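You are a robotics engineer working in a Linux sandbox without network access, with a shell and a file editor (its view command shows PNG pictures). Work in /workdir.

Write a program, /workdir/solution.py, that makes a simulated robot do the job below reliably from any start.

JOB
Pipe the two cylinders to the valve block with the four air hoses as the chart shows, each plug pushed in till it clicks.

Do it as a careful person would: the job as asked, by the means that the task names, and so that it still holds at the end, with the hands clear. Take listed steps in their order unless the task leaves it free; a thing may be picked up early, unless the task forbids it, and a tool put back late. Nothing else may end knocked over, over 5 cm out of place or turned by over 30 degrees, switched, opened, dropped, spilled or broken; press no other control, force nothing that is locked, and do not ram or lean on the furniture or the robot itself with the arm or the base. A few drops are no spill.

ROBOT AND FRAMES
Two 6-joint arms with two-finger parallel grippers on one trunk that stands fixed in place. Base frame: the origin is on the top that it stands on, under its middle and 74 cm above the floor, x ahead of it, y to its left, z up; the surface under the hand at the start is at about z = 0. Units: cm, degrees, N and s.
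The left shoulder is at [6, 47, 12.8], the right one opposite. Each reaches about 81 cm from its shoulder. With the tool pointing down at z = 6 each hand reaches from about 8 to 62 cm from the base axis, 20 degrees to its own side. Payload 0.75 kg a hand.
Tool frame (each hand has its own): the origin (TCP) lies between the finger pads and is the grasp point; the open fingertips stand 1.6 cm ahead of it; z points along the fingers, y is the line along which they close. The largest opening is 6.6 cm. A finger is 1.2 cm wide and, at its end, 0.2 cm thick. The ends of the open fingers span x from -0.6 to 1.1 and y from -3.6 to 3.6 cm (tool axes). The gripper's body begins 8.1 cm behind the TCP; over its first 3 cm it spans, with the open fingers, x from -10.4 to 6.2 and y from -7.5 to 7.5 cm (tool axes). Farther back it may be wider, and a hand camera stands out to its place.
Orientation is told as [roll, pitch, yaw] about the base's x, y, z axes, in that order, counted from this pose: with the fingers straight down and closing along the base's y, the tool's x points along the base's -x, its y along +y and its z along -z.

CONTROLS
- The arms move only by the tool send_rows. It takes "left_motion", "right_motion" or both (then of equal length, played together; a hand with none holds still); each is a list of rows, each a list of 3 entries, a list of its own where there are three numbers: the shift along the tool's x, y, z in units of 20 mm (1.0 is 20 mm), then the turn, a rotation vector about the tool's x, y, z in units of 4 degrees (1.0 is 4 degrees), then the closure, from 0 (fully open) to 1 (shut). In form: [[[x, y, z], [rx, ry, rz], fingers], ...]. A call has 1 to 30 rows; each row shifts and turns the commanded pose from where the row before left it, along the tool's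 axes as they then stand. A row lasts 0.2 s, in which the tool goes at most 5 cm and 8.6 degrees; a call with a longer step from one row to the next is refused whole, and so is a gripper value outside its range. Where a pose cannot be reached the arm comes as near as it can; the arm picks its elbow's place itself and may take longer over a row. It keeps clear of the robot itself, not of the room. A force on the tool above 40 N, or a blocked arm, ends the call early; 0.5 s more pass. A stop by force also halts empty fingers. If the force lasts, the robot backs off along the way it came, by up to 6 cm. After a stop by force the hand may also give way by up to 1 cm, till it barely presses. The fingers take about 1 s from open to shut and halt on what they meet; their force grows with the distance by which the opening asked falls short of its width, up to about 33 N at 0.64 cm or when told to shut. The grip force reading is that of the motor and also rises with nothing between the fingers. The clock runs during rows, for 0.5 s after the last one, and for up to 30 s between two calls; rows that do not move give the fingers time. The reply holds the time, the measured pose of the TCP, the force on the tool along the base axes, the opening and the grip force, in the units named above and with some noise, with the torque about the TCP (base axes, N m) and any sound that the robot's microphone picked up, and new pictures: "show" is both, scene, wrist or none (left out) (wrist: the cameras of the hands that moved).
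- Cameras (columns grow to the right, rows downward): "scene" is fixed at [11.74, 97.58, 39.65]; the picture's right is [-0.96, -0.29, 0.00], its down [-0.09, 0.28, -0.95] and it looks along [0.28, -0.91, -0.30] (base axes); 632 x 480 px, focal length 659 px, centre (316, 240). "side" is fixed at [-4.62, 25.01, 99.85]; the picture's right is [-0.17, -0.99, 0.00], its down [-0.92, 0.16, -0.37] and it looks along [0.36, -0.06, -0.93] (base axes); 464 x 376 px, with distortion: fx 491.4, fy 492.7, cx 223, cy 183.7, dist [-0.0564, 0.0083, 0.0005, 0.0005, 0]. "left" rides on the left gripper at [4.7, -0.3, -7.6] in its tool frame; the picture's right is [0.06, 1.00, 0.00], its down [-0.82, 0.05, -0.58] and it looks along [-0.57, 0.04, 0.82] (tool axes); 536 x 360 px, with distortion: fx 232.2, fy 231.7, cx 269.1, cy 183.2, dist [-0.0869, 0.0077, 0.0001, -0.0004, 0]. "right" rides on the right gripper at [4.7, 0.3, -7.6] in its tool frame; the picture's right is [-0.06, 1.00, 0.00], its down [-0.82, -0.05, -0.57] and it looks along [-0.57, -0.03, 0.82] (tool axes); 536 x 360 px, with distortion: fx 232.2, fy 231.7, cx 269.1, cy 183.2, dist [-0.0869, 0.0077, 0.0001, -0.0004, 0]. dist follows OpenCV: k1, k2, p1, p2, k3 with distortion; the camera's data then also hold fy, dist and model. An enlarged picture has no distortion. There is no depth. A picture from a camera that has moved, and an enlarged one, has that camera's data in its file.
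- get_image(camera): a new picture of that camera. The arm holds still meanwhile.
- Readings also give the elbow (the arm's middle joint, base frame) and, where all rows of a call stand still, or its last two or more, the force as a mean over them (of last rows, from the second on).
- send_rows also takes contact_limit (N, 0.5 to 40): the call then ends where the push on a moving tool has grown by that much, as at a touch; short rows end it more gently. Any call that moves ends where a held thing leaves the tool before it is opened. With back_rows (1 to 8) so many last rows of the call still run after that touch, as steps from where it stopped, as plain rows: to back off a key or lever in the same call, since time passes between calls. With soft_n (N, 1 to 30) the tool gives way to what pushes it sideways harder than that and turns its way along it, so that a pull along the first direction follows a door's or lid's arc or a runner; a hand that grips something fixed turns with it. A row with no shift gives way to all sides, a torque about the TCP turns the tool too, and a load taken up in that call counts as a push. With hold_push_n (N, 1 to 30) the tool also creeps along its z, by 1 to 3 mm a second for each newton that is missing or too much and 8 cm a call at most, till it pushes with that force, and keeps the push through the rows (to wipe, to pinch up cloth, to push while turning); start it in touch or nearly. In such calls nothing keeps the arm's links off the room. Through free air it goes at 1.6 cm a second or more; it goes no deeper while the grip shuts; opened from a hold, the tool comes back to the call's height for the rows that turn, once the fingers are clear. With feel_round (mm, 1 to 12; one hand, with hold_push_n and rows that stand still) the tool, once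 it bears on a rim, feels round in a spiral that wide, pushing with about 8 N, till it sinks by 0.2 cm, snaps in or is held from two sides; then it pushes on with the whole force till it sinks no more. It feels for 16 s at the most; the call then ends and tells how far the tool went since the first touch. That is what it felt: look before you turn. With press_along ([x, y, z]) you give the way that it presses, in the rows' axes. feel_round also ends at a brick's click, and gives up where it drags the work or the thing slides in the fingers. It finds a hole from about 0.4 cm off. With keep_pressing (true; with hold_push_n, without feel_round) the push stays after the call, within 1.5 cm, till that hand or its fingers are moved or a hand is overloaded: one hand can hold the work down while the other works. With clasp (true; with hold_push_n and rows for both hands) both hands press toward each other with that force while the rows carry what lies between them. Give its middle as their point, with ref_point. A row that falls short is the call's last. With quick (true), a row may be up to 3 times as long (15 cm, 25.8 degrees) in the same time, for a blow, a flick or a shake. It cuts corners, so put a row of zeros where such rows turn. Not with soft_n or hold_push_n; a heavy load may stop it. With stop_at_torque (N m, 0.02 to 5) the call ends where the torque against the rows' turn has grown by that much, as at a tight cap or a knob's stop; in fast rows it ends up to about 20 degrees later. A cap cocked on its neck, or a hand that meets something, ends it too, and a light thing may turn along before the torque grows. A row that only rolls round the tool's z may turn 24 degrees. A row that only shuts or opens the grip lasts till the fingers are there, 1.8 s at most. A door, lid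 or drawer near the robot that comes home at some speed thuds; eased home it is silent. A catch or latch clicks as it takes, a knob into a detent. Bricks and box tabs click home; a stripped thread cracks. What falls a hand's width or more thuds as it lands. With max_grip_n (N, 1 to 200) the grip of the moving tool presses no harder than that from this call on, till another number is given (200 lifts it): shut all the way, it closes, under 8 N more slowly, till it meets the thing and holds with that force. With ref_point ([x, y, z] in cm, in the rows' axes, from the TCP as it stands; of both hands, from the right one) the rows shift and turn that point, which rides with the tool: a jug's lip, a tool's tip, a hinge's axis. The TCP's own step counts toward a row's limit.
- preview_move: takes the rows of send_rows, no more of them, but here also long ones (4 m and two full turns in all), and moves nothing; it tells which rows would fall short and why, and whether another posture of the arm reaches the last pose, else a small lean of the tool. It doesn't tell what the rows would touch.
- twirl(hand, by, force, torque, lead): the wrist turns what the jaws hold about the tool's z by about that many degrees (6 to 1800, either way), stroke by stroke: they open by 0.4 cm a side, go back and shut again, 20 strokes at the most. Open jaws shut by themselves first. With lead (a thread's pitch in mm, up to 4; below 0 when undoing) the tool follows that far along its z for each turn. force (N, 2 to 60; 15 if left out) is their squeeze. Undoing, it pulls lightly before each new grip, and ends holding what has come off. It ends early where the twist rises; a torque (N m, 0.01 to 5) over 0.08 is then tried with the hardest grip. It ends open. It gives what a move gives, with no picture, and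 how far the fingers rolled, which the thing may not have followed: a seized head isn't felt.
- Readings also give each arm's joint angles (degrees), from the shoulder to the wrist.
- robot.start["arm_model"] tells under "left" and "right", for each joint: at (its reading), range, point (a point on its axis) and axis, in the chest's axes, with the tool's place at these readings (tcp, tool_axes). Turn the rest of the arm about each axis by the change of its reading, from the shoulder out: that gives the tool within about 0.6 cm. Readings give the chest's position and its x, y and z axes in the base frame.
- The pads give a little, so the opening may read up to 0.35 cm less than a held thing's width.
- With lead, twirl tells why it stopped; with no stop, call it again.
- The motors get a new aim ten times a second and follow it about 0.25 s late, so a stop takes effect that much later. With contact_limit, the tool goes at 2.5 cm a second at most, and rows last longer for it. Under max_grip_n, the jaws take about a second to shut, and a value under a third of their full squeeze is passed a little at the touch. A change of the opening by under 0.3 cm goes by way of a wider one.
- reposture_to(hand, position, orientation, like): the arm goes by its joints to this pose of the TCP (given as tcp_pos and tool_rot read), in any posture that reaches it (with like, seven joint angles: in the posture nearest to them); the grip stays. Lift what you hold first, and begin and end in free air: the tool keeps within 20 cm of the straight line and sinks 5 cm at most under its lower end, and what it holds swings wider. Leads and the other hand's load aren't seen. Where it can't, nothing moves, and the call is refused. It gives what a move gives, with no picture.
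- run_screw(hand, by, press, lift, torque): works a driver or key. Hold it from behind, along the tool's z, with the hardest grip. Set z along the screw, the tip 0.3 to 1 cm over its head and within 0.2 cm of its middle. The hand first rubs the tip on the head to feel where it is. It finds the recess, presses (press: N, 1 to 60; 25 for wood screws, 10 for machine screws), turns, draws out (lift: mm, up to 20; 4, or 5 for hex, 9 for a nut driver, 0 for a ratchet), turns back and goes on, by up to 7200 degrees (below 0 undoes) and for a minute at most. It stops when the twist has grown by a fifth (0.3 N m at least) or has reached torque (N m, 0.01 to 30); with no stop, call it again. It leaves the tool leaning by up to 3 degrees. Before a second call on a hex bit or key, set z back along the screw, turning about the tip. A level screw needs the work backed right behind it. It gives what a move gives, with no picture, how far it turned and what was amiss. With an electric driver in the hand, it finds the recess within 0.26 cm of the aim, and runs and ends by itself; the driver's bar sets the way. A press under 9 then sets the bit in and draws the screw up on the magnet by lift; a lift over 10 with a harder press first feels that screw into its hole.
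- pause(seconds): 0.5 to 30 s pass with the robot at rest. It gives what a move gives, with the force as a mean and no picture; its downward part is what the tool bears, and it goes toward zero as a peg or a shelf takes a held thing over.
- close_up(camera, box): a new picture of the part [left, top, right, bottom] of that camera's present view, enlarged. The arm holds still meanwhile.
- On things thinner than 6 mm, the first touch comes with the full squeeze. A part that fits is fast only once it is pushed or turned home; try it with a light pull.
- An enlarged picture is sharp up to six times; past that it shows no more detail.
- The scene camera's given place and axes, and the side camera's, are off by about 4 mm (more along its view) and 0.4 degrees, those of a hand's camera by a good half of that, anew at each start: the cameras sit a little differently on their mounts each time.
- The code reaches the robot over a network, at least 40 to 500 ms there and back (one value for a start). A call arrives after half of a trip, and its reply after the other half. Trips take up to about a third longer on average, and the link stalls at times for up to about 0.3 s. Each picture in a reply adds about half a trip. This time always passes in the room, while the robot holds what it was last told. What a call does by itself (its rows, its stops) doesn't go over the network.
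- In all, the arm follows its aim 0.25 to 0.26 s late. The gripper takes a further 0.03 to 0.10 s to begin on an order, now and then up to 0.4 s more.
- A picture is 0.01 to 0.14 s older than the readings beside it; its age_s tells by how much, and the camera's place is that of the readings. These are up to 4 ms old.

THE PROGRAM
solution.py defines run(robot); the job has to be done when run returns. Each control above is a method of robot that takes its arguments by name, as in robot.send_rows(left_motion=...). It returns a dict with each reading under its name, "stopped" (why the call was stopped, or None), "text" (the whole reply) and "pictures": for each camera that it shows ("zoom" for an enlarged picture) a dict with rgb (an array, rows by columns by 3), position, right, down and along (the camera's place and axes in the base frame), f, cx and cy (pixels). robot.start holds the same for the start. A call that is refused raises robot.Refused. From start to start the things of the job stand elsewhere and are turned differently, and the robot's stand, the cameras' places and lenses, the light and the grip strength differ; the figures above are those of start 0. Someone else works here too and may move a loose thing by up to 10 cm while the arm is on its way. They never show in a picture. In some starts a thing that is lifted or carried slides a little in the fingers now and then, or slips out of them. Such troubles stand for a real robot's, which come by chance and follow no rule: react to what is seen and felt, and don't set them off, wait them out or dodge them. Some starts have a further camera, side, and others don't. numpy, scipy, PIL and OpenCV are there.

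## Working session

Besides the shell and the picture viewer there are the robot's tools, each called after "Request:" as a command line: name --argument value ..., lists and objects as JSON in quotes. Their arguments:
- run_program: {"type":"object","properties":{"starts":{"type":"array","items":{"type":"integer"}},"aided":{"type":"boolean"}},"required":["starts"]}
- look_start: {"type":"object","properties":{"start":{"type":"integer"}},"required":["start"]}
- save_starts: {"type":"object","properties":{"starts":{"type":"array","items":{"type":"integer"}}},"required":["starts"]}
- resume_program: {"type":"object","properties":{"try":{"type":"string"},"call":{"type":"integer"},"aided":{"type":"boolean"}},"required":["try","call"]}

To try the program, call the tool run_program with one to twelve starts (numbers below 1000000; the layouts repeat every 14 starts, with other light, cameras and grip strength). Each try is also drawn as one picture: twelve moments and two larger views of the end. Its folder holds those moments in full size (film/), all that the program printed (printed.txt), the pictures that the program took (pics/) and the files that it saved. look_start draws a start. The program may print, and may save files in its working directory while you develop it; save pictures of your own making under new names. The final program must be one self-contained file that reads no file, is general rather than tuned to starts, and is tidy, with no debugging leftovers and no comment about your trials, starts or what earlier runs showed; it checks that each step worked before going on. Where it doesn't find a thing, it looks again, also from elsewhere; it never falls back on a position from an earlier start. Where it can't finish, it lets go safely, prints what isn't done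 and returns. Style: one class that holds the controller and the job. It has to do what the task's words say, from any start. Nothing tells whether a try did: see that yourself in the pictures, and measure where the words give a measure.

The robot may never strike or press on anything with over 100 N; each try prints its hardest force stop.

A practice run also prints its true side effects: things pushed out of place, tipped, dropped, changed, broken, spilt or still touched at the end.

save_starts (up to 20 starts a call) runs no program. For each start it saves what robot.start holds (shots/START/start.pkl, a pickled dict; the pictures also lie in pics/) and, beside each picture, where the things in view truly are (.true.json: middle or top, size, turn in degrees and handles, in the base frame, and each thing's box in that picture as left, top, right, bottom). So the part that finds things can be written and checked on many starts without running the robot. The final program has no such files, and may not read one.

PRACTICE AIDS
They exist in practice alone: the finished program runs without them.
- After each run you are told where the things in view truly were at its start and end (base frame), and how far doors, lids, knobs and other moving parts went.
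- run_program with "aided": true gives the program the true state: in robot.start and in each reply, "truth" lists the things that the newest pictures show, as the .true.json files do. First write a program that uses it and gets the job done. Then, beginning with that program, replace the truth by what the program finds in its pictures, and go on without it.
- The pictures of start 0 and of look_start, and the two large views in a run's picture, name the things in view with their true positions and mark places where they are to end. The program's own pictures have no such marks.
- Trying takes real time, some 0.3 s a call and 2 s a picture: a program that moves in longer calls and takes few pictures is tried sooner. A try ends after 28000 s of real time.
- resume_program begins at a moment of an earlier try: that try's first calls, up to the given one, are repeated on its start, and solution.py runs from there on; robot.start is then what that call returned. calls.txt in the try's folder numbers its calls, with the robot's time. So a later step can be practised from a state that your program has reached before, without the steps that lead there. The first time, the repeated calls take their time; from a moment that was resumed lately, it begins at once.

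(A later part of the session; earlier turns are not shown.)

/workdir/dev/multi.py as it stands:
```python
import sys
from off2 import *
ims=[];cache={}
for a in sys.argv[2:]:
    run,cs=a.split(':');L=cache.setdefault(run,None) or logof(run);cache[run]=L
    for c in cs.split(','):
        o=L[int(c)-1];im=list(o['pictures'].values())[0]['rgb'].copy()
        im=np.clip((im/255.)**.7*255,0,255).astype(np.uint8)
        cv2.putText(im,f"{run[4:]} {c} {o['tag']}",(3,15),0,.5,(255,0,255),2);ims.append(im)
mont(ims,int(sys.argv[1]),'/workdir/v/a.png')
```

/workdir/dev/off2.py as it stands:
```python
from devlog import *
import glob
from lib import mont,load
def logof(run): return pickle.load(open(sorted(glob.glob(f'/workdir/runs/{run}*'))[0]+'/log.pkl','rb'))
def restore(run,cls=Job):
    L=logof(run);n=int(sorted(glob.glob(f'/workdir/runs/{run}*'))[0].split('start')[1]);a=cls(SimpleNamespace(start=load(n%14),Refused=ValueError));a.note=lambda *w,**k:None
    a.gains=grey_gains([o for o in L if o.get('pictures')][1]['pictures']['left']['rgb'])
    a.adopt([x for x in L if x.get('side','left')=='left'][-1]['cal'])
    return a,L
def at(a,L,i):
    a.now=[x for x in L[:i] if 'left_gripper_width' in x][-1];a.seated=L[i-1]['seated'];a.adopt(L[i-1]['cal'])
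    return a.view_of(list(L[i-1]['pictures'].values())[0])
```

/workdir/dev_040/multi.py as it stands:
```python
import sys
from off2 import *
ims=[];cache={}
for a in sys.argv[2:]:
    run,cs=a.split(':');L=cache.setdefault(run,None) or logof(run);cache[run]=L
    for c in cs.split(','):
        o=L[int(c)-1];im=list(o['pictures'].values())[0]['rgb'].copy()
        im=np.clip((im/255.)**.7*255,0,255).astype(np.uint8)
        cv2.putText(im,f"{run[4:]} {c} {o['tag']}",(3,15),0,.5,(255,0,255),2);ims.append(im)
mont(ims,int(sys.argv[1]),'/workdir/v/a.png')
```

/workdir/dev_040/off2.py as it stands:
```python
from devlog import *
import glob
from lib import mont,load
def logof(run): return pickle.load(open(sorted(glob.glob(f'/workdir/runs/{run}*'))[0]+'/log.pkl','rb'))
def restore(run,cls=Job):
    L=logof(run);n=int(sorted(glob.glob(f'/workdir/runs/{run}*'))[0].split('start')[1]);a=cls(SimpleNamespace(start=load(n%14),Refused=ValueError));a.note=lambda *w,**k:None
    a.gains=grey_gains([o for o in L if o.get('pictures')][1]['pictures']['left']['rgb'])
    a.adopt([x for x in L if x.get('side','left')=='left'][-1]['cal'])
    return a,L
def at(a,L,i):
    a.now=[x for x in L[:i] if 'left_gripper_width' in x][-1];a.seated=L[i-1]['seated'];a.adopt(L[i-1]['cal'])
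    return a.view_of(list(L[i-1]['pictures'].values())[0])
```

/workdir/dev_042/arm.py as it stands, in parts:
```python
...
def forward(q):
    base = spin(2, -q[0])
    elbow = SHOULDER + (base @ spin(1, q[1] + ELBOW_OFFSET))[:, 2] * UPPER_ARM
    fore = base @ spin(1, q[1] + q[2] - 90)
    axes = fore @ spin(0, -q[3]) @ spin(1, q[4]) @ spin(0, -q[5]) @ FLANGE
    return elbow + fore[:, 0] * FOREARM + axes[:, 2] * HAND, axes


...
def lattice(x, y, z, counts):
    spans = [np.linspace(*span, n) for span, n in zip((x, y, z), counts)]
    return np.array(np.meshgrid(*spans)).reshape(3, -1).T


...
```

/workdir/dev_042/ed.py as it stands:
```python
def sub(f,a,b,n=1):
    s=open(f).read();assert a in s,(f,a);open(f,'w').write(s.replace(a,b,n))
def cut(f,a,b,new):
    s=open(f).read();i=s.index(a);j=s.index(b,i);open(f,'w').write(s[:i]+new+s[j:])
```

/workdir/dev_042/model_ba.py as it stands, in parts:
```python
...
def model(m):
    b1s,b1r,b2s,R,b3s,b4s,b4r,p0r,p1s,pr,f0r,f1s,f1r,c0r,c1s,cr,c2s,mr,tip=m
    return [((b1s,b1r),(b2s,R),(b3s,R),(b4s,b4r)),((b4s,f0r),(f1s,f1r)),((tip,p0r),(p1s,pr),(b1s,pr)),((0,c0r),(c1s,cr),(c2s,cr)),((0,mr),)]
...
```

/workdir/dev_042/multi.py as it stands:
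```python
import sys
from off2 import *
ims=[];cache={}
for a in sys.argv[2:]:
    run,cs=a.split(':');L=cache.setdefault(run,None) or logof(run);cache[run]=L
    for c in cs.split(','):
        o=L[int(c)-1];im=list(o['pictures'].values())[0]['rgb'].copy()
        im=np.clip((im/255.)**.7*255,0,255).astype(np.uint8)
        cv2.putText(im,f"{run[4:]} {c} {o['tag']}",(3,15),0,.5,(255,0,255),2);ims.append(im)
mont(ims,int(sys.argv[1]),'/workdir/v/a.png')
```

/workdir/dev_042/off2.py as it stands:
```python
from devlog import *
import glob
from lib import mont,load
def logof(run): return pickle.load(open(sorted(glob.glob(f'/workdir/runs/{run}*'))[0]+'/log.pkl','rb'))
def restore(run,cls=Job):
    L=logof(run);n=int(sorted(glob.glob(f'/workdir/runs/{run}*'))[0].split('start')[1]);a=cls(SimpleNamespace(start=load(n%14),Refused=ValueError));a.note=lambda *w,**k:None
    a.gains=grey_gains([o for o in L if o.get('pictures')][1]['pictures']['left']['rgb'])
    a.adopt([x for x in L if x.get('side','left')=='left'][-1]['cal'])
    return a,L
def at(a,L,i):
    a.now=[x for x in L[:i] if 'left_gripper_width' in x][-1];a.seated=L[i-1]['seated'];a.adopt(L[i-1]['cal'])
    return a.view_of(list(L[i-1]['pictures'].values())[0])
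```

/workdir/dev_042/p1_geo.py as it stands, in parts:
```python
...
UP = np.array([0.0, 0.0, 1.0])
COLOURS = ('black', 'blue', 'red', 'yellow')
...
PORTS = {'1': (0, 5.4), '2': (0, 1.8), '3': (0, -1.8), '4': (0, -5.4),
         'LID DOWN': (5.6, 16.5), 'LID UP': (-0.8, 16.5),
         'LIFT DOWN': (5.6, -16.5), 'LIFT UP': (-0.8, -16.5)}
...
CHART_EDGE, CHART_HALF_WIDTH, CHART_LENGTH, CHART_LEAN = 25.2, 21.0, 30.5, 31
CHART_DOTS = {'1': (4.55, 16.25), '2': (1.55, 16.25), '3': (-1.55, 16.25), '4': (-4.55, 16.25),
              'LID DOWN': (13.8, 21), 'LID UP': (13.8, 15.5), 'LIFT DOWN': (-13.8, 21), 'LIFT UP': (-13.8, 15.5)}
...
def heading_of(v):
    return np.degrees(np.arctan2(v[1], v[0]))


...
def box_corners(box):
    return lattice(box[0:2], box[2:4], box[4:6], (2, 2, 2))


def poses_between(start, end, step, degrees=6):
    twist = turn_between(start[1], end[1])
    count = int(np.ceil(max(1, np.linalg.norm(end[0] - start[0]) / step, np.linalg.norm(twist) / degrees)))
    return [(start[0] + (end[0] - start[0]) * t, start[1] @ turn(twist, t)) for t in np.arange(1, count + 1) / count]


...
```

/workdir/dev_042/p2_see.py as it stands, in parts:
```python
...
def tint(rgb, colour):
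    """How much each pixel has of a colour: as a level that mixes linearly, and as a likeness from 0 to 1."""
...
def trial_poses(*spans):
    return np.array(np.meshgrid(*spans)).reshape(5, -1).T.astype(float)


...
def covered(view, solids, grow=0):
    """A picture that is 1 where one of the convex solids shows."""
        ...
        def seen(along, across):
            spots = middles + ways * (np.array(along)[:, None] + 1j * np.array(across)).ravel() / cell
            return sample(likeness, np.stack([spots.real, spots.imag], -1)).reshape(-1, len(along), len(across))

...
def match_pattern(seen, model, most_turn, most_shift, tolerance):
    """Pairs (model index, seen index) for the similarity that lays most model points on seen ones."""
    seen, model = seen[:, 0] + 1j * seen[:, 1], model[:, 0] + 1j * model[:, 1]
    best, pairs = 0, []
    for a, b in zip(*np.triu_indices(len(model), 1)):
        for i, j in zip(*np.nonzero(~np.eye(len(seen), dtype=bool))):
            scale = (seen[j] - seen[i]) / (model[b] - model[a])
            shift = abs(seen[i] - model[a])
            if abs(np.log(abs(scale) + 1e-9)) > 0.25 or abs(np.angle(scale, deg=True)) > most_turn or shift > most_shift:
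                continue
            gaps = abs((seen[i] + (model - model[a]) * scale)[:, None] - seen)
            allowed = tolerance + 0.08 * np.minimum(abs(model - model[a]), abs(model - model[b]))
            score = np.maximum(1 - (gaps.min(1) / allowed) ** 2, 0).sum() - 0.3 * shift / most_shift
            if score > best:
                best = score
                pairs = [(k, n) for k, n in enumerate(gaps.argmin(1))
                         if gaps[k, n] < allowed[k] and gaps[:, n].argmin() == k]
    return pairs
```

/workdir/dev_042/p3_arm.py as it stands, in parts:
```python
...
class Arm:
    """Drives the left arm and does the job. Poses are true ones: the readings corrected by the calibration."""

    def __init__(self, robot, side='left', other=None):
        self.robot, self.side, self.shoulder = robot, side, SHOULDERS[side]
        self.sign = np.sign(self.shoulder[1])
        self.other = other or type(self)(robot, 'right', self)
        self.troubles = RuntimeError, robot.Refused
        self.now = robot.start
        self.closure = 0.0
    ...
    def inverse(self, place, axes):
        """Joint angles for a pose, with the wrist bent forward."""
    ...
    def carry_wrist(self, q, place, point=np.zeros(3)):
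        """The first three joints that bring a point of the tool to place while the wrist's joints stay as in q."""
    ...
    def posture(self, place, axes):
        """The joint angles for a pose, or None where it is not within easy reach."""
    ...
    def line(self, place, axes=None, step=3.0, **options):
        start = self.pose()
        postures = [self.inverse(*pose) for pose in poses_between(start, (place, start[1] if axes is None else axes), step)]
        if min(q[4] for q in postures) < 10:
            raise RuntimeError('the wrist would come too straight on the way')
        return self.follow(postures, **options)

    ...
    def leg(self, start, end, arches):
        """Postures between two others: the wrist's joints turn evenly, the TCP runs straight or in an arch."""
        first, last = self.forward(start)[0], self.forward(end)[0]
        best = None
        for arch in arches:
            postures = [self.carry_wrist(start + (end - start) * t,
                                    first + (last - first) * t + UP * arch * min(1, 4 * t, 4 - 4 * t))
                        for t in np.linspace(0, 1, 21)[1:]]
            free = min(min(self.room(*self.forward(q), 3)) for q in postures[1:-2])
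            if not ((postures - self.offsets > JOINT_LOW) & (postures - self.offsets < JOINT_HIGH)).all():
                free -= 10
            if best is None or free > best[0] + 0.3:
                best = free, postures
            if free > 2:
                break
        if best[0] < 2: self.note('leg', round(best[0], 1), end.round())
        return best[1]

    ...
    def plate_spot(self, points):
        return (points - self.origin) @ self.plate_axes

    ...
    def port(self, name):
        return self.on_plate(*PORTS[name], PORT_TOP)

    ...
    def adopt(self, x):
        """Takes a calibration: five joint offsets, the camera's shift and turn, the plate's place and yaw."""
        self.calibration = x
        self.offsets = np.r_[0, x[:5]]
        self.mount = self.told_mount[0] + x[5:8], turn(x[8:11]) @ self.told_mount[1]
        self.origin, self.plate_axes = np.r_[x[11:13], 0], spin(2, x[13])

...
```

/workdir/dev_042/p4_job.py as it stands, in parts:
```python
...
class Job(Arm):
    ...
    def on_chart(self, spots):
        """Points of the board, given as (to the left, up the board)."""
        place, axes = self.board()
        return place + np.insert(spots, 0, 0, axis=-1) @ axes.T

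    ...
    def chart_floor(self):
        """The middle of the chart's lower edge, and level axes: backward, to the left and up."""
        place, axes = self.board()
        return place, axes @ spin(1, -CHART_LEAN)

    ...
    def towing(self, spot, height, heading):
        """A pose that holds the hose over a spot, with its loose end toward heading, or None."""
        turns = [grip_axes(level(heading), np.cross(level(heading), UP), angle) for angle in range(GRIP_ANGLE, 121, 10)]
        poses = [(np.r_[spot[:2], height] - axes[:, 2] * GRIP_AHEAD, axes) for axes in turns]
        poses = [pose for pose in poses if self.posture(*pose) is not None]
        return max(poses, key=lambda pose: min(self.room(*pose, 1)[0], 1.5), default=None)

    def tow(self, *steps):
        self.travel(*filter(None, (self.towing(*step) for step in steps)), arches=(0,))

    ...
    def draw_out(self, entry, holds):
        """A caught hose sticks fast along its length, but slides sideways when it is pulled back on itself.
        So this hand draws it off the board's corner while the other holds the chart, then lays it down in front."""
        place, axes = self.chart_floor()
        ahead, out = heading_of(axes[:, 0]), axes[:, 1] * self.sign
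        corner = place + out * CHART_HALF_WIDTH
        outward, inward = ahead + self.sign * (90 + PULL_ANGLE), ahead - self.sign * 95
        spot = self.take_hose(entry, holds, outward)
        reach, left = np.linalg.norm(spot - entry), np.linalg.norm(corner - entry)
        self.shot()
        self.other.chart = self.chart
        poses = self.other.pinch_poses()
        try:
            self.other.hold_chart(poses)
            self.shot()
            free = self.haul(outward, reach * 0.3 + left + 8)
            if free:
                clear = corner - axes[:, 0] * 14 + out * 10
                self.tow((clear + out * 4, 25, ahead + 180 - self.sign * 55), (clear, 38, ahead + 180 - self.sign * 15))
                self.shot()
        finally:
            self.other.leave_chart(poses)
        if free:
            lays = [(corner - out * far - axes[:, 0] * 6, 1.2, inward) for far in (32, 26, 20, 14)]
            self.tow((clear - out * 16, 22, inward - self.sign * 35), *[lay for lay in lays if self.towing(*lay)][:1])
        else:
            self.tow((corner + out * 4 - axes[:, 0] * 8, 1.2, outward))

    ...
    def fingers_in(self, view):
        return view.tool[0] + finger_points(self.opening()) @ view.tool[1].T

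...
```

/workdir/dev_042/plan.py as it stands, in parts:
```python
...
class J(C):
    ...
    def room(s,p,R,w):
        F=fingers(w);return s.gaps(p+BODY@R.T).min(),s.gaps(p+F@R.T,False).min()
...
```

```bash
cd /workdir/dev; python multi.py 3 042_start61:88,97,102,105,122,153; awk '/^21 /,/^97 /' ../runs/042_start61/trace.txt | cut -c1-160 | grep -v "^    > haul" | tail -70
```

```text
48 hold_chart<draw_out 98.0 [25.11 26.74 17.71] F [-4.4, -0.8, 1.4] w 6.63   
49 hold_chart<draw_out 100.4 [29.38 26.73  9.13] F [-3.6, -0.7, 2.1] w 6.63   
50 hold_chart<draw_out 102.7 [30.34 17.69  8.54] F [4.9, 0.6, -3.7] w 6.63   
51 hold_chart<draw_out 104.6 [30.29 17.55  8.61] F [2.4, 0.4, -0.2] w 0.35   
52 lead<hold_chart 105.8 [30.72 18.91  8.54] F [-3.9, -4.1, 12.9] w 0.35   
53 haul<draw_out 107.1 [ 20.3  -31.46   3.63] F [9.1, 12.9, -1.5] w 0.17 R  
54 haul<draw_out 108.7 [ 19.46 -32.42   3.65] F [10.2, 15.2, -2.7] w 0.17 R  
55 haul<draw_out 110.0 [ 19.73 -33.51   3.61] F [10.2, 15.6, -2.0] w 0.17 R  
56 haul<draw_out 111.3 [ 19.79 -34.58   4.44] F [8.9, 15.7, -3.7] w 0.17 R  
57 haul<draw_out 112.9 [ 19.58 -35.91   5.88] F [9.4, 17.7, -3.4] w 0.17 R  
58 haul<draw_out 114.2 [ 19.92 -37.42   7.23] F [7.8, 13.0, -3.9] w 0.17 R  
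59 haul<draw_out 115.8 [ 19.92 -41.37   9.53] F [6.3, 5.0, -0.9] w 0.17 R  
60 haul<draw_out 117.3 [ 18.45 -43.05   9.12] F [6.3, 5.1, -0.4] w 0.17 R  
61 haul<draw_out 118.9 [ 18.3  -44.98   9.04] F [5.8, 4.3, -0.7] w 0.17 R  
62 lead<relax 120.0 [ 18.35 -44.95   9.01] F [4.2, 3.2, -1.3] w 0.17 R  
63 tow<draw_out 124.2 [ 10.67 -31.26  39.09] F [-0.2, -1.2, -3.1] w 0.17 R  
64 lead<relax 125.4 [30.91 19.53  8.53] F [-0.8, 0.2, -0.9] w 0.34   
65 leave_chart<draw_out 126.9 [30.56 17.56  9.01] F [2.6, 1.0, -3.6] w 0.3   
66 leave_chart<draw_out 128.8 [30.57 17.55  8.96] F [3.6, -0.1, -2.7] w 6.6   
67 leave_chart<draw_out 131.2 [29.44 27.13  9.6 ] F [-5.1, -1.9, 1.7] w 6.6   
68 leave_chart<draw_out 133.2 [25.23 26.65 17.61] F [5.5, 1.2, -2.7] w 6.6   
69 rest<leave_chart 138.5 [ 1.52 26.05 25.37] F [2.5, -1.6, 1.4] w 6.6   
70 tow<draw_out 143.9 [19.59 -7.73  2.32] F [-7.2, -8.7, 0.4] w 0.16 R  
71 free_hose<free_hoses 145.3 [19.71 -7.63  2.4 ] F [-3.0, -4.8, 1.6] w 2.01 R  
72 free_hose<free_hoses 146.8 [19.72 -7.51 10.3 ] F [-5.1, -5.3, -0.8] w 2.01 R  
73 look_for_catch<free_hose 152.3 [ 13.06 -12.92  20.58] F [4.9, 7.8, 2.2] w 6.55 R  
74 PIC look_for_catch<free_hose ('yellow', array([ 12.7, -14.1,   0.7]), 90) [([59.4, 16.2, 13.3], -87.0)] 
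    > traced [26.3   0.55  3.  ] 15.7
    > traced [26.3   0.55  3.  ] 15.7
75 look_for_catch<free_hose 155.7 [ 17.58 -18.35  21.58] F [-6.5, -8.0, -4.2] w 6.55 R  
76 PIC look_for_catch<free_hose ('black', array([ 17. , -17.1,   0.7]), 90) [([59.4, 16.2, 13.3], -87.0)] 
    > traced [26.4  0.6  2.3] 10.2
    > traced [26.45  0.6   2.1 ] 10.0
77 rest<free_hoses 161.3 [  1.24 -54.76  25.16] F [3.4, 1.4, 1.8] w 6.55 R  
78 stray_hoses<gather 163.3 [13.04 18.87 28.52] F [-2.8, 0.9, -3.1] w 6.6   
79 PIC stray_hoses<gather ('black', array([17.2, 24.2,  0.7]), 90)  
80 stray_hoses<gather 166.9 [13.76 30.96 27.13] F [3.4, -0.8, 2.9] w 6.6   
81 PIC stray_hoses<gather ('yellow', array([13.9, 27.9,  0.7]), 90)  
82 stray_hoses<gather 170.6 [13.69  3.86 26.77] F [-4.4, 4.7, -3.9] w 6.6   
83 PIC stray_hoses<gather ('blue', array([ 11.5, -11.1,   0.7]), 90)  
    > STRAY 1
84 sighted_plugs<find_plug 173.9 [12.86 19.04 28.87] F [4.0, -2.7, 3.0] w 6.6   
85 PIC sighted_plugs<find_plug ('black', array([17.2, 24.2,  0.7]), 90)  
    > plug 0.95 [ 11.39 -11.37   0.65] -112 0 (0.7, True)
    > plug 0.78 [ 11.72 -17.92   0.65] 88 0 (4.1, False)
    > plug 0.65 [23.35 -3.53  0.65] -16 0 False
    > plug 0.62 [14.7  -3.6   0.65] 56 0 False
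86 sighted_plugs<find_plug 177.3 [13.78 30.96 26.66] F [4.9, -1.1, 2.5] w 6.6   
87 PIC sighted_plugs<find_plug ('yellow', array([13.9, 27.9,  0.7]), 90)  
    > plug 0.67 [23.33 -3.5   0.65] -16 0 False
88 sighted_plugs<find_plug 181.1 [14.01  3.72 26.89] F [-2.8, 4.8, -3.6] w 6.6   
89 PIC sighted_plugs<find_plug ('blue', array([ 11.5, -11.1,   0.7]), 90)  
    > plug 1.14 [ 11.72 -17.52   0.65] -72 0 (5.1, True)
    > plug 1.05 [ 11.39 -11.29   0.65] -112 0 (0.7, True)
    > plug 0.65 [23.51 -3.61  0.65] -16 0 False
    > plug 0.63 [14.24 -4.01  0.65] 64 0 False
90 sighted_plugs<find_plug 184.8 [ 2.02 16.15 30.16] F [2.3, -3.2, 3.1] w 6.6   
91 PIC sighted_plugs<find_plug ('yellow', array([13.9, 27.9,  0.7]), 90)  
    > plug 1.06 [ 11.82 -17.67   0.65] -72 0 (4.8, True)
    > plug 0.95 [ 11.49 -11.27   0.65] 72 0 (2.0, True)
92 sighted_plugs<find_plug 188.5 [ 3.5  -4.16 27.54] F [-2.2, 5.7, -2.3] w 6.6   
93 PIC sighted_plugs<find_plug ('blue', array([ 11.5, -11.1,   0.7]), 90)  
    > plug 1.08 [ 11.5  -11.22   0.65] -112 0 (0.4, True)
    > plug 0.67 [14.32 -9.22  0.65] 40 0 False
    > plug 0.62 [14.66 -3.77  0.65] 56 0 False
    > plug 0.62 [23.46 -3.54  0.65] -8 0 False
94 sighted_plugs<find_plug 193.2 [19.95 27.86 25.48] F [-2.5, 0.5, -2.5] w 6.6   
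95 PIC sighted_plugs<find_plug ('red', array([22.6, 26.1,  0.7]), 90)  
96 sighted_plugs<find_plug 197.4 [-5.9   4.35 29.49] F [-1.8, 3.6, -3.0] w 6.6   
97 PIC sighted_plugs<find_plug ('blue', array([ 11.5, -11.1,   0.7]), 90)  Traceback (most recent call last):
  File "/workdir/dev/multi.py", line 7, in <module>
    o=L[int(c)-1];im=list(o['pictures'].values())[0]['rgb'].copy()
                     ~~~~~~~~~~~~~~~~~~~~~~~~~~~~^^^
IndexError: list index out of range
```

```bash
cd /workdir/dev; cat multi.py off2.py devlog.py; ls ../runs/042_start61 | head; ls ../runs/042_start61/pics | head -40; df -h /workdir | tail -1
```

```text
import sys
from off2 import *
ims=[];cache={}
for a in sys.argv[2:]:
    run,cs=a.split(':');L=cache.setdefault(run,None) or logof(run);cache[run]=L
    for c in cs.split(','):
        o=L[int(c)-1];im=list(o['pictures'].values())[0]['rgb'].copy()
        im=np.clip((im/255.)**.7*255,0,255).astype(np.uint8)
        cv2.putText(im,f"{run[4:]} {c} {o['tag']}",(3,15),0,.5,(255,0,255),2);ims.append(im)
mont(ims,int(sys.argv[1]),'/workdir/v/a.png')
from devlog import *
import glob
from lib import mont,load
def logof(run): return pickle.load(open(sorted(glob.glob(f'/workdir/runs/{run}*'))[0]+'/log.pkl','rb'))
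def restore(run,cls=Job):
    L=logof(run);n=int(sorted(glob.glob(f'/workdir/runs/{run}*'))[0].split('start')[1]);a=cls(SimpleNamespace(start=load(n%14),Refused=ValueError));a.note=lambda *w,**k:None
    a.gains=grey_gains([o for o in L if o.get('pictures')][1]['pictures']['left']['rgb'])
    a.adopt([x for x in L if x.get('side','left')=='left'][-1]['cal'])
    return a,L
def at(a,L,i):
    a.now=[x for x in L[:i] if 'left_gripper_width' in x][-1];a.seated=L[i-1]['seated'];a.adopt(L[i-1]['cal'])
    return a.view_of(list(L[i-1]['pictures'].values())[0])
import sys,pickle,inspect,os
from p4_job import *
np.set_printoptions(precision=2,suppress=True,linewidth=170,legacy='1.25')
SKIP={'call','send','follow','line','shift','grip','nudge','travel','look','<lambda>','<genexpr>','<listcomp>'}
def overlay(v,fits,txt):
    im=np.clip((np.maximum(v.rgb,0)/255)**.7*255,0,255).astype(np.uint8).copy()
    for f in fits:
        for h in f.hulls: cv2.polylines(im,[(h*16).astype(np.int32)],True,(0,255,0),1,cv2.LINE_AA,4)
    cv2.putText(im,txt,(3,15),0,.5,(255,0,255),2);return im
class Logged:
    MAXT=10;MAXC=800
    log=[];fits=[]
    def note(s,*w,view=None,fits=()):
        print('    >',*w)
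        if w[0]=='TROUBLE':
            s.ntr=getattr(s,'ntr',0)+1
            if s.ntr>=s.MAXT: raise KeyboardInterrupt
        if view is not None: s.fits.append((len(s.log),w[0],cv2.imencode('.jpg',overlay(view,fits,f'{len(s.log)} {w[0]}')[...,::-1])[1]))
    def call(s,name,**k):
        st=[];f=sys._getframe(1)
        while f:
            if f.f_code.co_name not in SKIP and '/dev/' in f.f_code.co_filename: st.append(f.f_code.co_name)
            f=f.f_back
        if len(s.log)>s.MAXC: raise KeyboardInterrupt
        o=super().call(name,**k);o=dict(o);o['tag']='<'.join(st[:2]);o['call']=name;o['args']=k;o['cal']=s.calibration;o['seated']=dict(s.seated);o['chart']=s.chart;o['side']=s.side;s.log.append(o)
        ex=[l[:70] for l in o['text'].split('\n') if l.startswith(('heard','the left tool went'))]
        if 'left_tcp_pos' in o and name!='get_image':
            p,R=s.pose();print(len(s.log),o['tag'],o['time'],((p-s.origin)@s.plate_axes),'F',o[s.side+'_ft_force'],'w',o[s.side+'_gripper_width'],'R'*(s.side=='right'),(o['stopped'] or '')[:90],ex or '')
        else:
            T=o.get('truth') or [];P=s.where(HELD_CENTRE);tr=[t for t in T if t['name'].endswith('plug') and 'hose' in t['name']]
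            ch=[(t['centre'],t['yaw']) for t in T if t['name']=='air line chart' and (abs(t['yaw']+90)>.5 or abs(t['centre'][1]-15)>.3)]
            row=min((18.3,23.3,28.3),key=lambda r:abs(r-s.origin[0]));P=(P-s.origin)@s.plate_axes
            tr=sorted(((t['name'].split()[0],(np.array(t['centre'])-[row,15,0]).round(1),t['tilt']) for t in tr),key=lambda t:np.linalg.norm(t[1]-P))[:1]
            print(len(s.log),'PIC',o['tag'],*tr,ch or '',ex or '')
        return o
    def go(s):
        s.log.clear();s.fits.clear();out=sys.stdout;sys.stdout=open('trace.txt','w',buffering=1)
        try: s.run()
        except KeyboardInterrupt: print('ABORT')
        finally: sys.stdout=out;print(''.join([l[:150] for l in open('trace.txt') if any(w in l for w in('TROUBLE','DONE','ABORT','Not done'))][-6:]));pickle.dump(s.log,open('log.pkl','wb'));pickle.dump(s.fits,open('fits.pkl','wb'))
class X(Logged,Job): pass
calls.txt
film
film.png
fits.pkl
log.pkl
pics
printed.txt
solution.py
trace.txt
000_left.json
000_left.png
000_right.json
000_right.png
000_scene.json
000_scene.png
000_side.json
000_side.png
004_left.json
004_left.png
006_left.json
006_left.png
009_left.json
009_left.png
011_left.json
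011_left.png
014_left.json
014_left.png
016_left.json
016_left.png
019_left.json
019_left.png
021_zoom.json
021_zoom.png
024_left.json
024_left.png
026_left.json
026_left.png
030_right.json
030_right.png
033_right.json
033_right.png
035_right.json
035_right.png
038_right.json
038_right.png
040_right.json
040_right.png
043_right.json
043_right.png
/dev/vda        252G   13G   69G  16% /
```

```bash
cd /workdir/dev; python multi.py 3 042_start61:89,102,105,122,153,163
```

```text
(no output)
```

View /workdir/v/a.png

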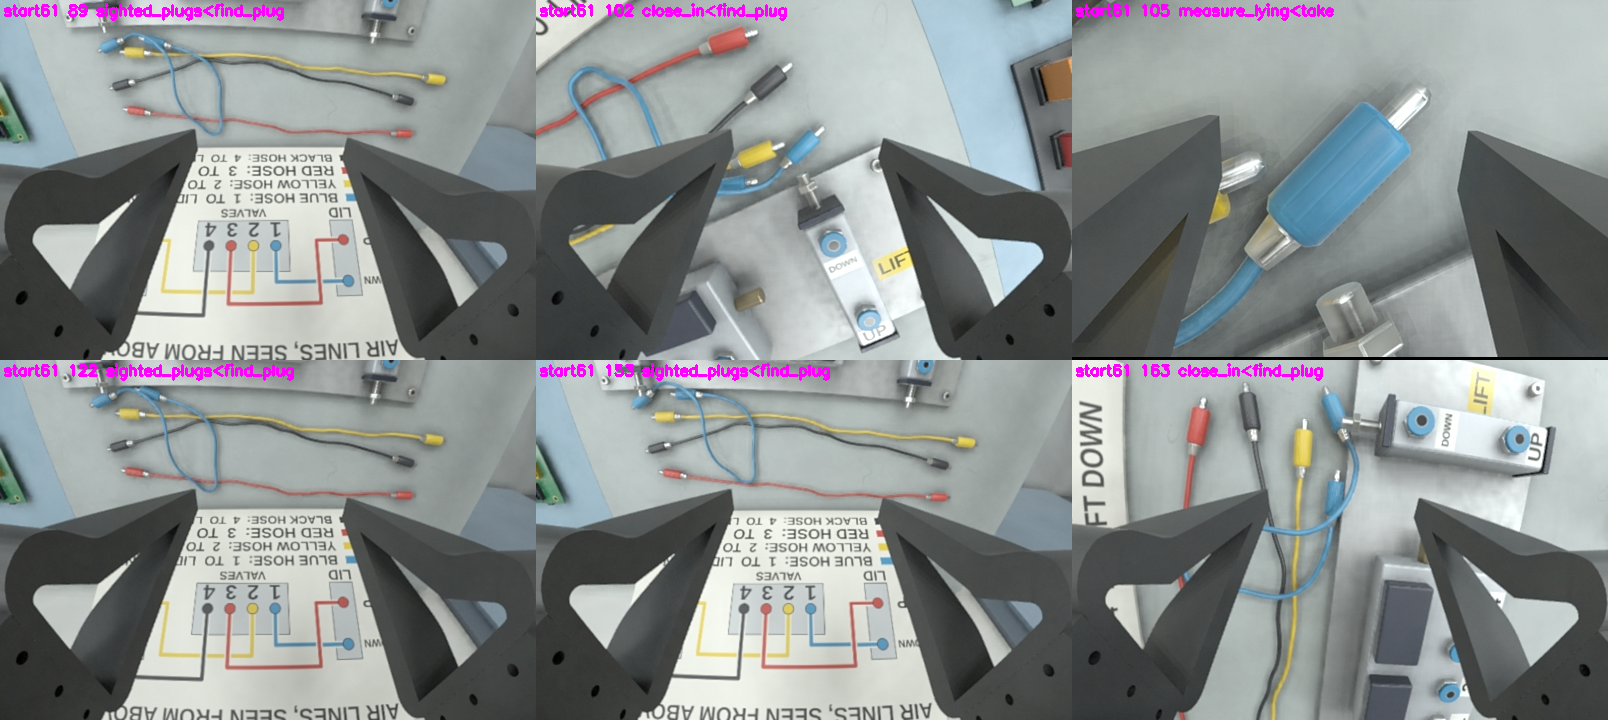

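```bash
cd /workdir/dev; cat > /tmp/r1.py <<'E'
from off2 import *
a,L=restore('042_start61')
for row in (18.3,23.3,28.3):
  for arm in (a,a.other):
    arm.adopt(np.r_[np.zeros(11),row,15,0]);arm.chart=np.array([25.2,0,0.]);s=arm
    place,axes=s.chart_floor();ahead,out=heading_of(axes[:,0]),axes[:,1]*s.sign;corner=place+out*21
    inward=ahead-s.sign*95
    clear=corner-axes[:,0]*14+out*10
    def ok(*st):
        p=s.towing(*st);return None if p is None else round(min(s.room(*p,1)),1)
    print(row,s.side,'old',ok(clear+out*4,25,ahead+180-s.sign*55),ok(clear,38,ahead+180-s.sign*15),ok(clear-out*16,22,inward-s.sign*35))
    for back in (10,8,7):
        print('   back',back,[[ok(corner-axes[:,0]*back+out*o,z,inward-s.sign*h) for h in (100,70,50,35)] for o,z in ((5,35),(-6,22))])
    print('   lays',[ok(corner-out*far-axes[:,0]*6,1.2,inward) for far in (32,26,20,14)])
E
PYTHONPATH=.:$PYTHONPATH python /tmp/r1.py; grep -h "tow<draw_out" ../runs/04[12]_start*/trace.txt | cut -c1-100 | awk '{print}' | tail -30
```

```text
18.3 left old 12.1 10.2 14.9
   back 10 [[14.9, 15.2, 15.6, 14.3], [9.6, 9.6, 10.7, 12.4]]
   back 8 [[16.9, 17.1, 17.6, 16.3], [7.9, 7.9, 9.0, 10.7]]
   back 7 [[17.8, 18.0, 17.3, 17.3], [7.0, 7.0, 8.1, 9.9]]
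   lays [2.4, 2.4, 2.4, 2.4]
18.3 right old 19.7 19.3 15.9
   back 10 [[19.3, 15.8, None, 19.1], [18.2, 13.8, None, 12.4]]
   back 8 [[21.1, 17.8, None, None], [17.9, 15.8, None, 10.7]]
   back 7 [[22.1, 18.7, None, None], [17.0, None, None, None]]
   lays [None, None, None, 2.4]
23.3 left old 17.1 15.2 15.9
   back 10 [[19.8, 20.0, 19.3, 19.3], [11.4, 9.6, 10.7, 12.4]]
   back 8 [[20.8, 20.8, 21.3, 20.4], [9.7, 7.9, 9.0, 10.7]]
   back 7 [[20.0, 20.0, 20.6, 21.4], [8.9, 7.0, 8.1, 9.9]]
   lays [2.4, 2.4, 2.4, 2.4]
23.3 right old 19.7 22.4 15.9
   back 10 [[23.9, None, None, None], [18.5, None, None, None]]
   back 8 [[23.1, None, None, None], [17.9, None, None, None]]
   back 7 [[23.8, None, None, None], [17.1, None, None, None]]
   lays [None, None, None, 2.4]
28.3 left old 18.1 18.5 15.9
   back 10 [[22.5, 22.5, 23.2, 23.4], [11.4, 11.4, 10.7, 12.4]]
   back 8 [[23.2, 23.2, 23.7, 24.2], [9.7, 9.7, 9.0, 10.7]]
   back 7 [[22.3, 22.3, 22.8, 23.6], [11.0, 8.9, 8.1, 9.9]]
   lays [2.4, 2.4, 2.4, 2.4]
28.3 right old 21.4 26.9 None
   back 10 [[25.9, None, None, None], [18.4, None, None, None]]
   back 8 [[24.6, None, None, None], [17.9, None, None, None]]
   back 7 [[None, None, None, None], [None, None, None, None]]
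   lays [None, None, None, None]
72 tow<draw_out 115.7 [10.48 30.9  39.21] F [0.6, 0.3, -4.9] w 0.25   
79 tow<draw_out 134.2 [ 19.54 -10.11   1.92] F [-5.2, 5.1, 3.4] w 0.25   
69 tow<draw_out 121.0 [ 10.9  -31.11  38.44] F [-1.6, -2.1, -3.7] w 0.23 R  
76 tow<draw_out 139.3 [19.96 -7.25  3.17] F [-6.3, -7.5, -0.1] w 0.23 R  
104 tow<draw_out 165.0 [ 6.89 33.57 39.41] F [-0.2, -1.1, -2.4] w 0.2   
111 tow<draw_out 183.7 [18.67 -6.74  1.5 ] F [-4.7, 3.3, 1.2] w 0.21   
71 tow<draw_out 111.0 [10.7  30.65 39.13] F [-4.3, 0.9, -5.9] w 0.18   
78 tow<draw_out 129.9 [ 19.08 -10.21   2.01] F [-4.8, 3.8, 0.3] w 0.22   
64 tow<draw_out 106.9 [10.83 30.63 39.02] F [-3.2, -0.3, -4.4] w 0.24   
71 tow<draw_out 126.3 [ 19.36 -10.14   2.02] F [-3.8, 4.0, 0.8] w 0.25   
63 tow<draw_out 124.2 [ 10.67 -31.26  39.09] F [-0.2, -1.2, -3.1] w 0.17 R  
70 tow<draw_out 143.9 [19.59 -7.73  2.32] F [-7.2, -8.7, 0.4] w 0.16 R  
```

```bash
cd /workdir/dev; cat > /tmp/e1.py <<'E'
from ed import *
sub('p4_job.py','''            lays = [(corner - out * far - axes[:, 0] * 6, 1.2, inward) for far in (32, 26, 20, 14)]
            self.tow((clear - out * 16, 22, inward - self.sign * 35), *[lay for lay in lays if self.towing(*lay)][:1])
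''','''            lane = corner - axes[:, 0] * 8
            ways = ([(lane + out * 5, 35, inward - self.sign * 100)],
                    [(lane - out * 6, 22, inward - self.sign * twist) for twist in (35, 100)],
                    [(lane + axes[:, 0] * 2 - out * far, 1.2, inward) for far in range(32, 0, -6)])
            self.tow(*(step for steps in ways for step in [step for step in steps if self.towing(*step)][:1]))
''')
E
PYTHONPATH=. python /tmp/e1.py; cat > /tmp/r1.py <<'E'
from off2 import *
a,L=restore('042_start61')
for row in (18.3,23.3,28.3):
  for arm in (a,a.other):
    arm.adopt(np.r_[np.zeros(11),row,15,0]);arm.chart=np.array([25.2,0,0.]);s=self=arm
    place,axes=s.chart_floor();ahead,out=heading_of(axes[:,0]),axes[:,1]*s.sign;corner=place+out*21
    inward=ahead-s.sign*95
    clear=corner-axes[:,0]*14+out*10
    lane = corner - axes[:, 0] * 8
    ways = ([(clear,38,ahead+180-s.sign*15)],[(lane + out * 5, 35, inward - self.sign * 100)],
                    [(lane - out * 6, 22, inward - self.sign * twist) for twist in (35, 100)],
                    [(lane + axes[:, 0] * 2 - out * far, 1.2, inward) for far in range(32, 0, -6)])
    st=[step for steps in ways for step in [step for step in steps if self.towing(*step)][:1]]
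    qs=[s.posture(*s.towing(*x)) for x in st]
    print(row,s.side,[(s.plate_spot(x[0])[:2].round(),x[1],round(x[2])) for x in st])
    for q0,q1 in zip(qs,qs[1:]):
        P=s.leg(q0,q1,(0,));print('    ',np.array([min(s.room(*s.forward(q),1)) for q in P[::2]]).round(1),q1.round())
E
PYTHONPATH=.:$PYTHONPATH python /tmp/r1.py
```

```text
18.3 left [(array([11., 31.]), 38, 165), (array([17., 26.]), 35, -195), (array([17., 15.]), 22, -130), (array([ 19., -11.]), 1.2, -95)]
     [10.5 11.2 11.8 12.5 13.1 13.8 14.5 15.1 15.8 16.5] [ 11.  -6.  70.  -0. 116.  -4.]
     [17.1 17.4 17.9 17.1 15.8 14.6 13.5 12.5 11.6 11. ] [14.  3. 91. 27. 99. 65.]
     [10.3  9.4  8.7  8.   7.3  6.7  5.7  4.7  3.8  2.9] [ 45.  31.  91.  34.  43. 108.]
18.3 right [(array([ 11., -31.]), 38, 195), (array([ 17., -26.]), 35, 195), (array([ 17., -15.]), 22, 130), (array([19., -7.]), 1.2, 95)]
     [19.4 19.6 19.9 20.1 20.4 20.6 20.9 21.  21.1 21.1] [-57.  19.  40.  14. 106. -36.]
     [21.7 22.7 21.5 19.9 18.2 16.4 14.9 13.4 12.2 11.2] [ -47.   43.   28.  -31.  103. -105.]
     [10.3  9.6  9.   8.4  7.6  6.6  5.6  4.7  3.8  2.9] [ -54.   48.   59.  -25.   52. -127.]
23.3 left [(array([11., 31.]), 38, 165), (array([17., 26.]), 35, -195), (array([17., 15.]), 22, -130), (array([ 19., -11.]), 1.2, -95)]
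     [15.5 16.2 16.8 17.4 18.1 18.8 19.4 20.1 20.7 21.1] [ 10.   5.  57.  -0. 118.  -5.]
     [20.2 19.2 18.1 17.  15.7 14.5 13.4 12.5 11.6 11. ] [ 12.  12.  79.  27. 103.  65.]
     [10.3  9.5  8.7  8.1  7.4  6.7  5.7  4.7  3.8  2.9] [ 41.  37.  80.  32.  49. 107.]
23.3 right [(array([ 11., -31.]), 38, 195), (array([ 17., -26.]), 35, 195), (array([ 17., -15.]), 22, 195), (array([19., -7.]), 1.2, 95)]
     [22.5 22.6 22.7 22.7 22.7 22.8 22.8 22.9 23.  23.1] [-54.  17.  46.  18.  93. -34.]
     [22.9 22.6 22.2 21.9 21.6 20.9 20.3 19.6 18.9 18.2] [-61.  32.  48.  22.  79. -46.]
     [17.3 16.  14.8 13.4 11.2  9.2  7.5  6.2  5.2  3.4] [ -50.   57.   41.  -24.   61. -127.]
28.3 left [(array([11., 31.]), 38, 165), (array([17., 26.]), 35, -195), (array([17., 15.]), 22, -130), (array([ 19., -11.]), 1.2, -95)]
     [18.8 19.4 20.  20.7 21.3 22.  22.6 23.3 23.9 23.5] [  8.   7.  55.   1. 108.  -7.]
     [22.5 21.1 19.8 18.5 17.  15.5 14.2 13.  11.9 11.1] [ 11.  23.  63.  27. 108.  66.]
     [10.3  9.5  8.8  8.1  7.5  6.7  5.7  4.7  3.8  2.9] [ 37.  45.  66.  30.  56. 108.]
28.3 right [(array([ 11., -31.]), 38, 195), (array([ 17., -26.]), 35, 195), (array([ 17., -15.]), 22, 195), (array([ 19., -13.]), 1.2, 95)]
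     [27.  27.  27.1 27.1 27.2 27.3 26.9 26.3 25.6 24.9] [-49.  29.  26.  16.  99. -27.]
     [24.3 23.6 22.9 22.3 21.6 20.9 20.3 19.6 18.9 18.2] [-57.  42.  30.  19.  85. -39.]
     [17.3 16.  14.8 13.  11.1  9.   7.3  6.   5.1  3.4] [ -42.   54.   47.  -27.   62. -118.]
```

```bash
cd /workdir/dev; python build.py; cat build.py head.txt ed.py; awk 'length>120{print FILENAME":"FNR": "$0}' p1_geo.py p2_see.py p3_arm.py p4_job.py | grep -v "self.note("
```

```text
unused: []
long: [344, 374, 415, 435, 476, 497, 655, 749, 825, 874, 875, 919, 1120, 1121, 1264, 1417] lines 1695
"""Concatenates the dev parts into the one-class program."""
import re,sys,ast
parts=[open(f'/workdir/dev/{n}.py').read() for n in ('p1_geo','p2_see','p3_arm','p4_job')]
s='\n\n'.join(re.sub(r'^from p\d_\w+ import \*\n+','',p).rstrip('\n')+'\n' for p in parts)
s=s.replace('\n\nclass Job(Arm):\n\n','\n').replace('class Arm:','class HoseFitter:')
s=re.sub(r'    def (note|shot)\(self.*\n        pass\n\n','',s)
s=re.sub(r'^ *(if .*: )?self\.(note\(|shot\(|dbg = ).*\n','',s,flags=re.M)
s=re.sub(r"^ *(global DBG|print\('DONE').*\n",'',s,flags=re.M)
s=re.sub(r', dbg=\(.*\)\)\n',')\n',s)
s=re.sub(r'\n{3,}(    )',r'\n\n\1',s)
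s=open('/workdir/dev/head.txt').read()+s+'\n\ndef run(robot):\n    HoseFitter(robot).run()\n'
t=ast.parse(s)
names={}
for n in ast.walk(t):
    if isinstance(n,ast.Name): names.setdefault(n.id,[0,0])[isinstance(n.ctx,ast.Load)]+=1
    if isinstance(n,ast.Attribute): names.setdefault(n.attr,[0,0])[isinstance(n.ctx,ast.Load)]+=1
    if isinstance(n,ast.FunctionDef): names.setdefault(n.name,[0,0])[0]+=1
    if isinstance(n,ast.alias): names.setdefault(n.asname or n.name,[0,0])[0]+=1
print('unused:',[k for k,(a,b) in names.items() if not b and k not in('_','__init__')])
for f in ast.walk(t):
    if isinstance(f,ast.FunctionDef):
        st={n.id for n in ast.walk(f) if isinstance(n,ast.Name) and isinstance(n.ctx,ast.Store)}|{n.name for n in ast.walk(f) if isinstance(n,ast.ExceptHandler) and n.name}|{a.arg for a in f.args.args}
        ld={n.id for n in ast.walk(f) if isinstance(n,ast.Name) and isinstance(n.ctx,ast.Load)}
        if st-ld-{'_','self'}: print('unused in',f.name,st-ld-{'_','self'})
print('long:',[i+1 for i,l in enumerate(s.split('\n')) if len(l)>120],'lines',s.count('\n'))
open(sys.argv[1] if len(sys.argv)>1 else '/workdir/dev/built.py','w').write(s)
"""Pipes two cylinders to a valve block with four air hoses, as the chart behind them shows.

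The left arm calibrates itself on the ports, reads the chart, frees any hose that is caught under it (the other
hand holds the chart meanwhile), pushes each plug in till it clicks, and at last looks at every port.
"""
def sub(f,a,b,n=1):
    s=open(f).read();assert a in s,(f,a);open(f,'w').write(s.replace(a,b,n))
def cut(f,a,b,new):
    s=open(f).read();i=s.index(a);j=s.index(b,i);open(f,'w').write(s[:i]+new+s[j:])
p2_see.py:176:     trials = trial_poses(np.arange(-1.6, 1.61, 0.08), (-0.2, -0.1, 0, 0.1, 0.2), np.arange(-0.9, 1, 0.3), (-20, 0, 20), 0)
p2_see.py:206:     """How much of a colour shows at these heights over a port, on the near side of the barrel that should stand in it."""
p2_see.py:247:     likeness = (np.clip((amount / np.maximum(strongest, least) - cut) / 0.25, 0, 1) * likeness * shown).astype(np.float32)
p2_see.py:268:         scores = barrel - 0.6 * beside + 0.25 * (line(-1) - line(1)) - 0.2 * seen((-1.8, -1.6), (-0.15, 0, 0.15)).min((1, 2))
p2_see.py:309:                 depth = np.maximum(0.9 * np.median(blue[box][ring]) - blue[box], 0) * ndimage.binary_dilation(gap) * disc
p2_see.py:330:             if abs(np.log(abs(scale) + 1e-9)) > 0.25 or abs(np.angle(scale, deg=True)) > most_turn or shift > most_shift:
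p3_arm.py:154:         postures = [self.inverse(*pose) for pose in poses_between(start, (place, start[1] if axes is None else axes), step)]
p3_arm.py:249:         """Distance of each point from the fittings, the robot's own post and base, and the chart, which may be grazed."""
p3_arm.py:325:         pairs = match_pattern(seen, np.array([self.port(name) for name in PORTS]), *((60, 30) if first else (15, 6)), 0.5)
p4_job.py:23:         inks = np.dstack([cv2.GaussianBlur(tint(view.rgb, colour)[1], (0, 0), view.focal[0] / 130) for colour in COLOURS])
p4_job.py:24:         probes = np.array(list(CHART_DOTS.values()))[:, None] + [[0, 0], [0.9, 0.9], [0.9, -0.9], [-0.9, 0.9], [-0.9, -0.9]]
p4_job.py:70:         """Colour and side of each plug that lies behind the line of the chart's lower edge: its hose may run under it."""
p4_job.py:283:         corners = self.on_chart(lattice((-CHART_HALF_WIDTH, CHART_HALF_WIDTH), (0.6, CHART_LENGTH), (0, 0), (9, 9, 1))[:, :2])
p4_job.py:284:         ports = [self.port(name) + box_corners([-0.9, 0.9, -0.9, 0.9, -0.5, 2.8 * (name in self.seated)]) for name in PORTS]
p4_job.py:433:         for step in (aside * np.sign(-aside[0]) * 2.5 + UP, UP * 2 - along * 2.5, aside * np.sign(aside[0]) * 1.5 + UP * 2):
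p4_job.py:592:         heights = [(place + axes @ self.held.tip)[2] for place, axes in map(self.forward, [start, *(start + np.eye(6) / 10)])]
```

```bash
cd /workdir/dev; cat > /tmp/e2.py <<'E'
from ed import *
f='p2_see.py'
sub(f,'''    trials = trial_poses(np.arange(-1.6, 1.61, 0.08), (-0.2, -0.1, 0, 0.1, 0.2), np.arange(-0.9, 1, 0.3), (-20, 0, 20), 0)
''','''    trials = trial_poses(np.arange(-1.6, 1.61, 0.08), (-0.2, -0.1, 0, 0.1, 0.2), np.arange(-0.9, 1, 0.3),
                         (-20, 0, 20), 0)
''')
sub(f,'over a port, on the near side of the barrel that should stand in it.','over a port, on the near side of the barrel that belongs there.')
sub(f,'''    likeness = (np.clip((amount / np.maximum(strongest, least) - cut) / 0.25, 0, 1) * likeness * shown).astype(np.float32)
''','''    share = np.clip((amount / np.maximum(strongest, least) - cut) / 0.25, 0, 1)
    likeness = (share * likeness * shown).astype(np.float32)
''')
sub(f,'''        scores = barrel - 0.6 * beside + 0.25 * (line(-1) - line(1)) - 0.2 * seen((-1.8, -1.6), (-0.15, 0, 0.15)).min((1, 2))
''','''        ferrule = seen((-1.8, -1.6), (-0.15, 0, 0.15)).min((1, 2))
        scores = barrel - 0.6 * beside + 0.25 * (line(-1) - line(1)) - 0.2 * ferrule
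''')
sub(f,'''                depth = np.maximum(0.9 * np.median(blue[box][ring]) - blue[box], 0) * ndimage.binary_dilation(gap) * disc
''','''                lack = 0.9 * np.median(blue[box][ring]) - blue[box]
                depth = np.maximum(lack, 0) * ndimage.binary_dilation(gap) * disc
''')
sub(f,'''            shift = abs(seen[i] - model[a])
            if abs(np.log(abs(scale) + 1e-9)) > 0.25 or abs(np.angle(scale, deg=True)) > most_turn or shift > most_shift:
''','''            shift, twist = abs(seen[i] - model[a]), abs(np.angle(scale, deg=True))
            if abs(np.log(abs(scale) + 1e-9)) > 0.25 or twist > most_turn or shift > most_shift:
''')
f='p3_arm.py'
sub(f,'''        postures = [self.inverse(*pose) for pose in poses_between(start, (place, start[1] if axes is None else axes), step)]
''','''        end = place, start[1] if axes is None else axes
        postures = [self.inverse(*pose) for pose in poses_between(start, end, step)]
''')
sub(f,"Distance of each point from the fittings, the robot's own post and base, and the chart, which may be grazed.","Each point's distance from the fittings, the robot's post and base, and the chart, which may be grazed.")
sub(f,'''        pairs = match_pattern(seen, np.array([self.port(name) for name in PORTS]), *((60, 30) if first else (15, 6)), 0.5)
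''','''        most_turn, most_shift = (60, 30) if first else (15, 6)
        pairs = match_pattern(seen, np.array([self.port(name) for name in PORTS]), most_turn, most_shift, 0.5)
''')
sub(f,'''    """Drives the left arm and does the job. Poses are true ones: the readings corrected by the calibration."""''',
'''    """Drives one arm. The left arm's instance does the job, and calls on the right arm's for a second hand.
    Poses are true ones: the readings corrected by the calibration."""''')
sub(f,'''            postures = [self.carry_wrist(start + (end - start) * t,
                                    first + (last''','''            postures = [self.carry_wrist(start + (end - start) * t,
                                         first + (last''')
f='p4_job.py'
sub(f,'''        inks = np.dstack([cv2.GaussianBlur(tint(view.rgb, colour)[1], (0, 0), view.focal[0] / 130) for colour in COLOURS])
        probes = np.array(list(CHART_DOTS.values()))[:, None] + [[0, 0], [0.9, 0.9], [0.9, -0.9], [-0.9, 0.9], [-0.9, -0.9]]
''','''        blur = view.focal[0] / 130
        inks = np.dstack([cv2.GaussianBlur(tint(view.rgb, colour)[1], (0, 0), blur) for colour in COLOURS])
        probes = np.array(list(CHART_DOTS.values()))[:, None] + [(0, 0), *product((0.9, -0.9), repeat=2)]
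''')
sub(f,"Colour and side of each plug that lies behind the line of the chart's lower edge: its hose may run under it.","Colour and side of each plug behind the line of the chart's lower edge: its hose may run under it.")
sub(f,'''        corners = self.on_chart(lattice((-CHART_HALF_WIDTH, CHART_HALF_WIDTH), (0.6, CHART_LENGTH), (0, 0), (9, 9, 1))[:, :2])
        ports = [self.port(name) + box_corners([-0.9, 0.9, -0.9, 0.9, -0.5, 2.8 * (name in self.seated)]) for name in PORTS]
        hidden = np.maximum(covered(view, [corners, *ports]), covered(view, self.fingers_in(view), 3))
''','''        """Plugs of a colour on the table or the plate as (score, centre, along)."""
        board = lattice((-CHART_HALF_WIDTH, CHART_HALF_WIDTH), (0.6, CHART_LENGTH), (0, 0), (9, 9, 1))[:, :2]
        ports = [self.port(name) + box_corners([-0.9, 0.9, -0.9, 0.9, -0.5, 2.8 * (name in self.seated)])
                 for name in PORTS]
        hidden = np.maximum(covered(view, [self.on_chart(board), *ports]), covered(view, self.fingers_in(view), 3))
''')
sub(f,'''        for step in (aside * np.sign(-aside[0]) * 2.5 + UP, UP * 2 - along * 2.5, aside * np.sign(aside[0]) * 1.5 + UP * 2):
''','''        aside = aside * np.sign(aside[0])
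        for step in (UP - aside * 2.5, UP * 2 - along * 2.5, UP * 2 + aside * 1.5):
''')
sub(f,'''        heights = [(place + axes @ self.held.tip)[2] for place, axes in map(self.forward, [start, *(start + np.eye(6) / 10)])]
''','''        poses = map(self.forward, [start, *(start + np.eye(6) / 10)])
        heights = [(place + axes @ self.held.tip)[2] for place, axes in poses]
''')
E
PYTHONPATH=. python /tmp/e2.py; python build.py /workdir/solution.py; cd ..; python -c "import solution"; cat dev/drytest.py | head -30; grep -n "note\|dbg\|DBG\|shot\|print" solution.py
```

```text
unused: []
long: [] lines 1707
from dry import *
a=dry('039_start23',44);a.wanted=dict(zip(PORTS,('blue','yellow','red','black','blue','red','black','yellow')))
a.held=SimpleNamespace(centre=HELD_CENTRE, along=HELD_ALONG, tip=HELD_CENTRE + HELD_ALONG * PLUG_HALF)
top=a.port('2');a.travel(a.hover(top,-20,-0.4));a.press(top,a.clicks+100);a.line(*a.hover(top,-20,-0.9));a.pull_up(top)
for row in (18.3,23.3,28.3):
  a.adopt(np.r_[np.zeros(11),row,15,0])
  for y in (-20,-8,2):
    for h in (-90,-60,-120):
      g=a.plan_grasp(a.on_plate(15,y,.65),level(h))
      if g is None: print(row,y,h,None);continue
      a.pose=lambda:(g.place+UP*6,g.axes);print(row,y,h,[(p-a.origin).round() for p,_ in a.slide_out()]);del a.pose
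541:        print(f"At {self.now['time']:.0f} s: {trouble}")
1249:        """Measures the plug between the fingers, and notes which other hoses show right beside it."""
1703:            print('Not done: the plugs for', ', '.join(wrong))
```

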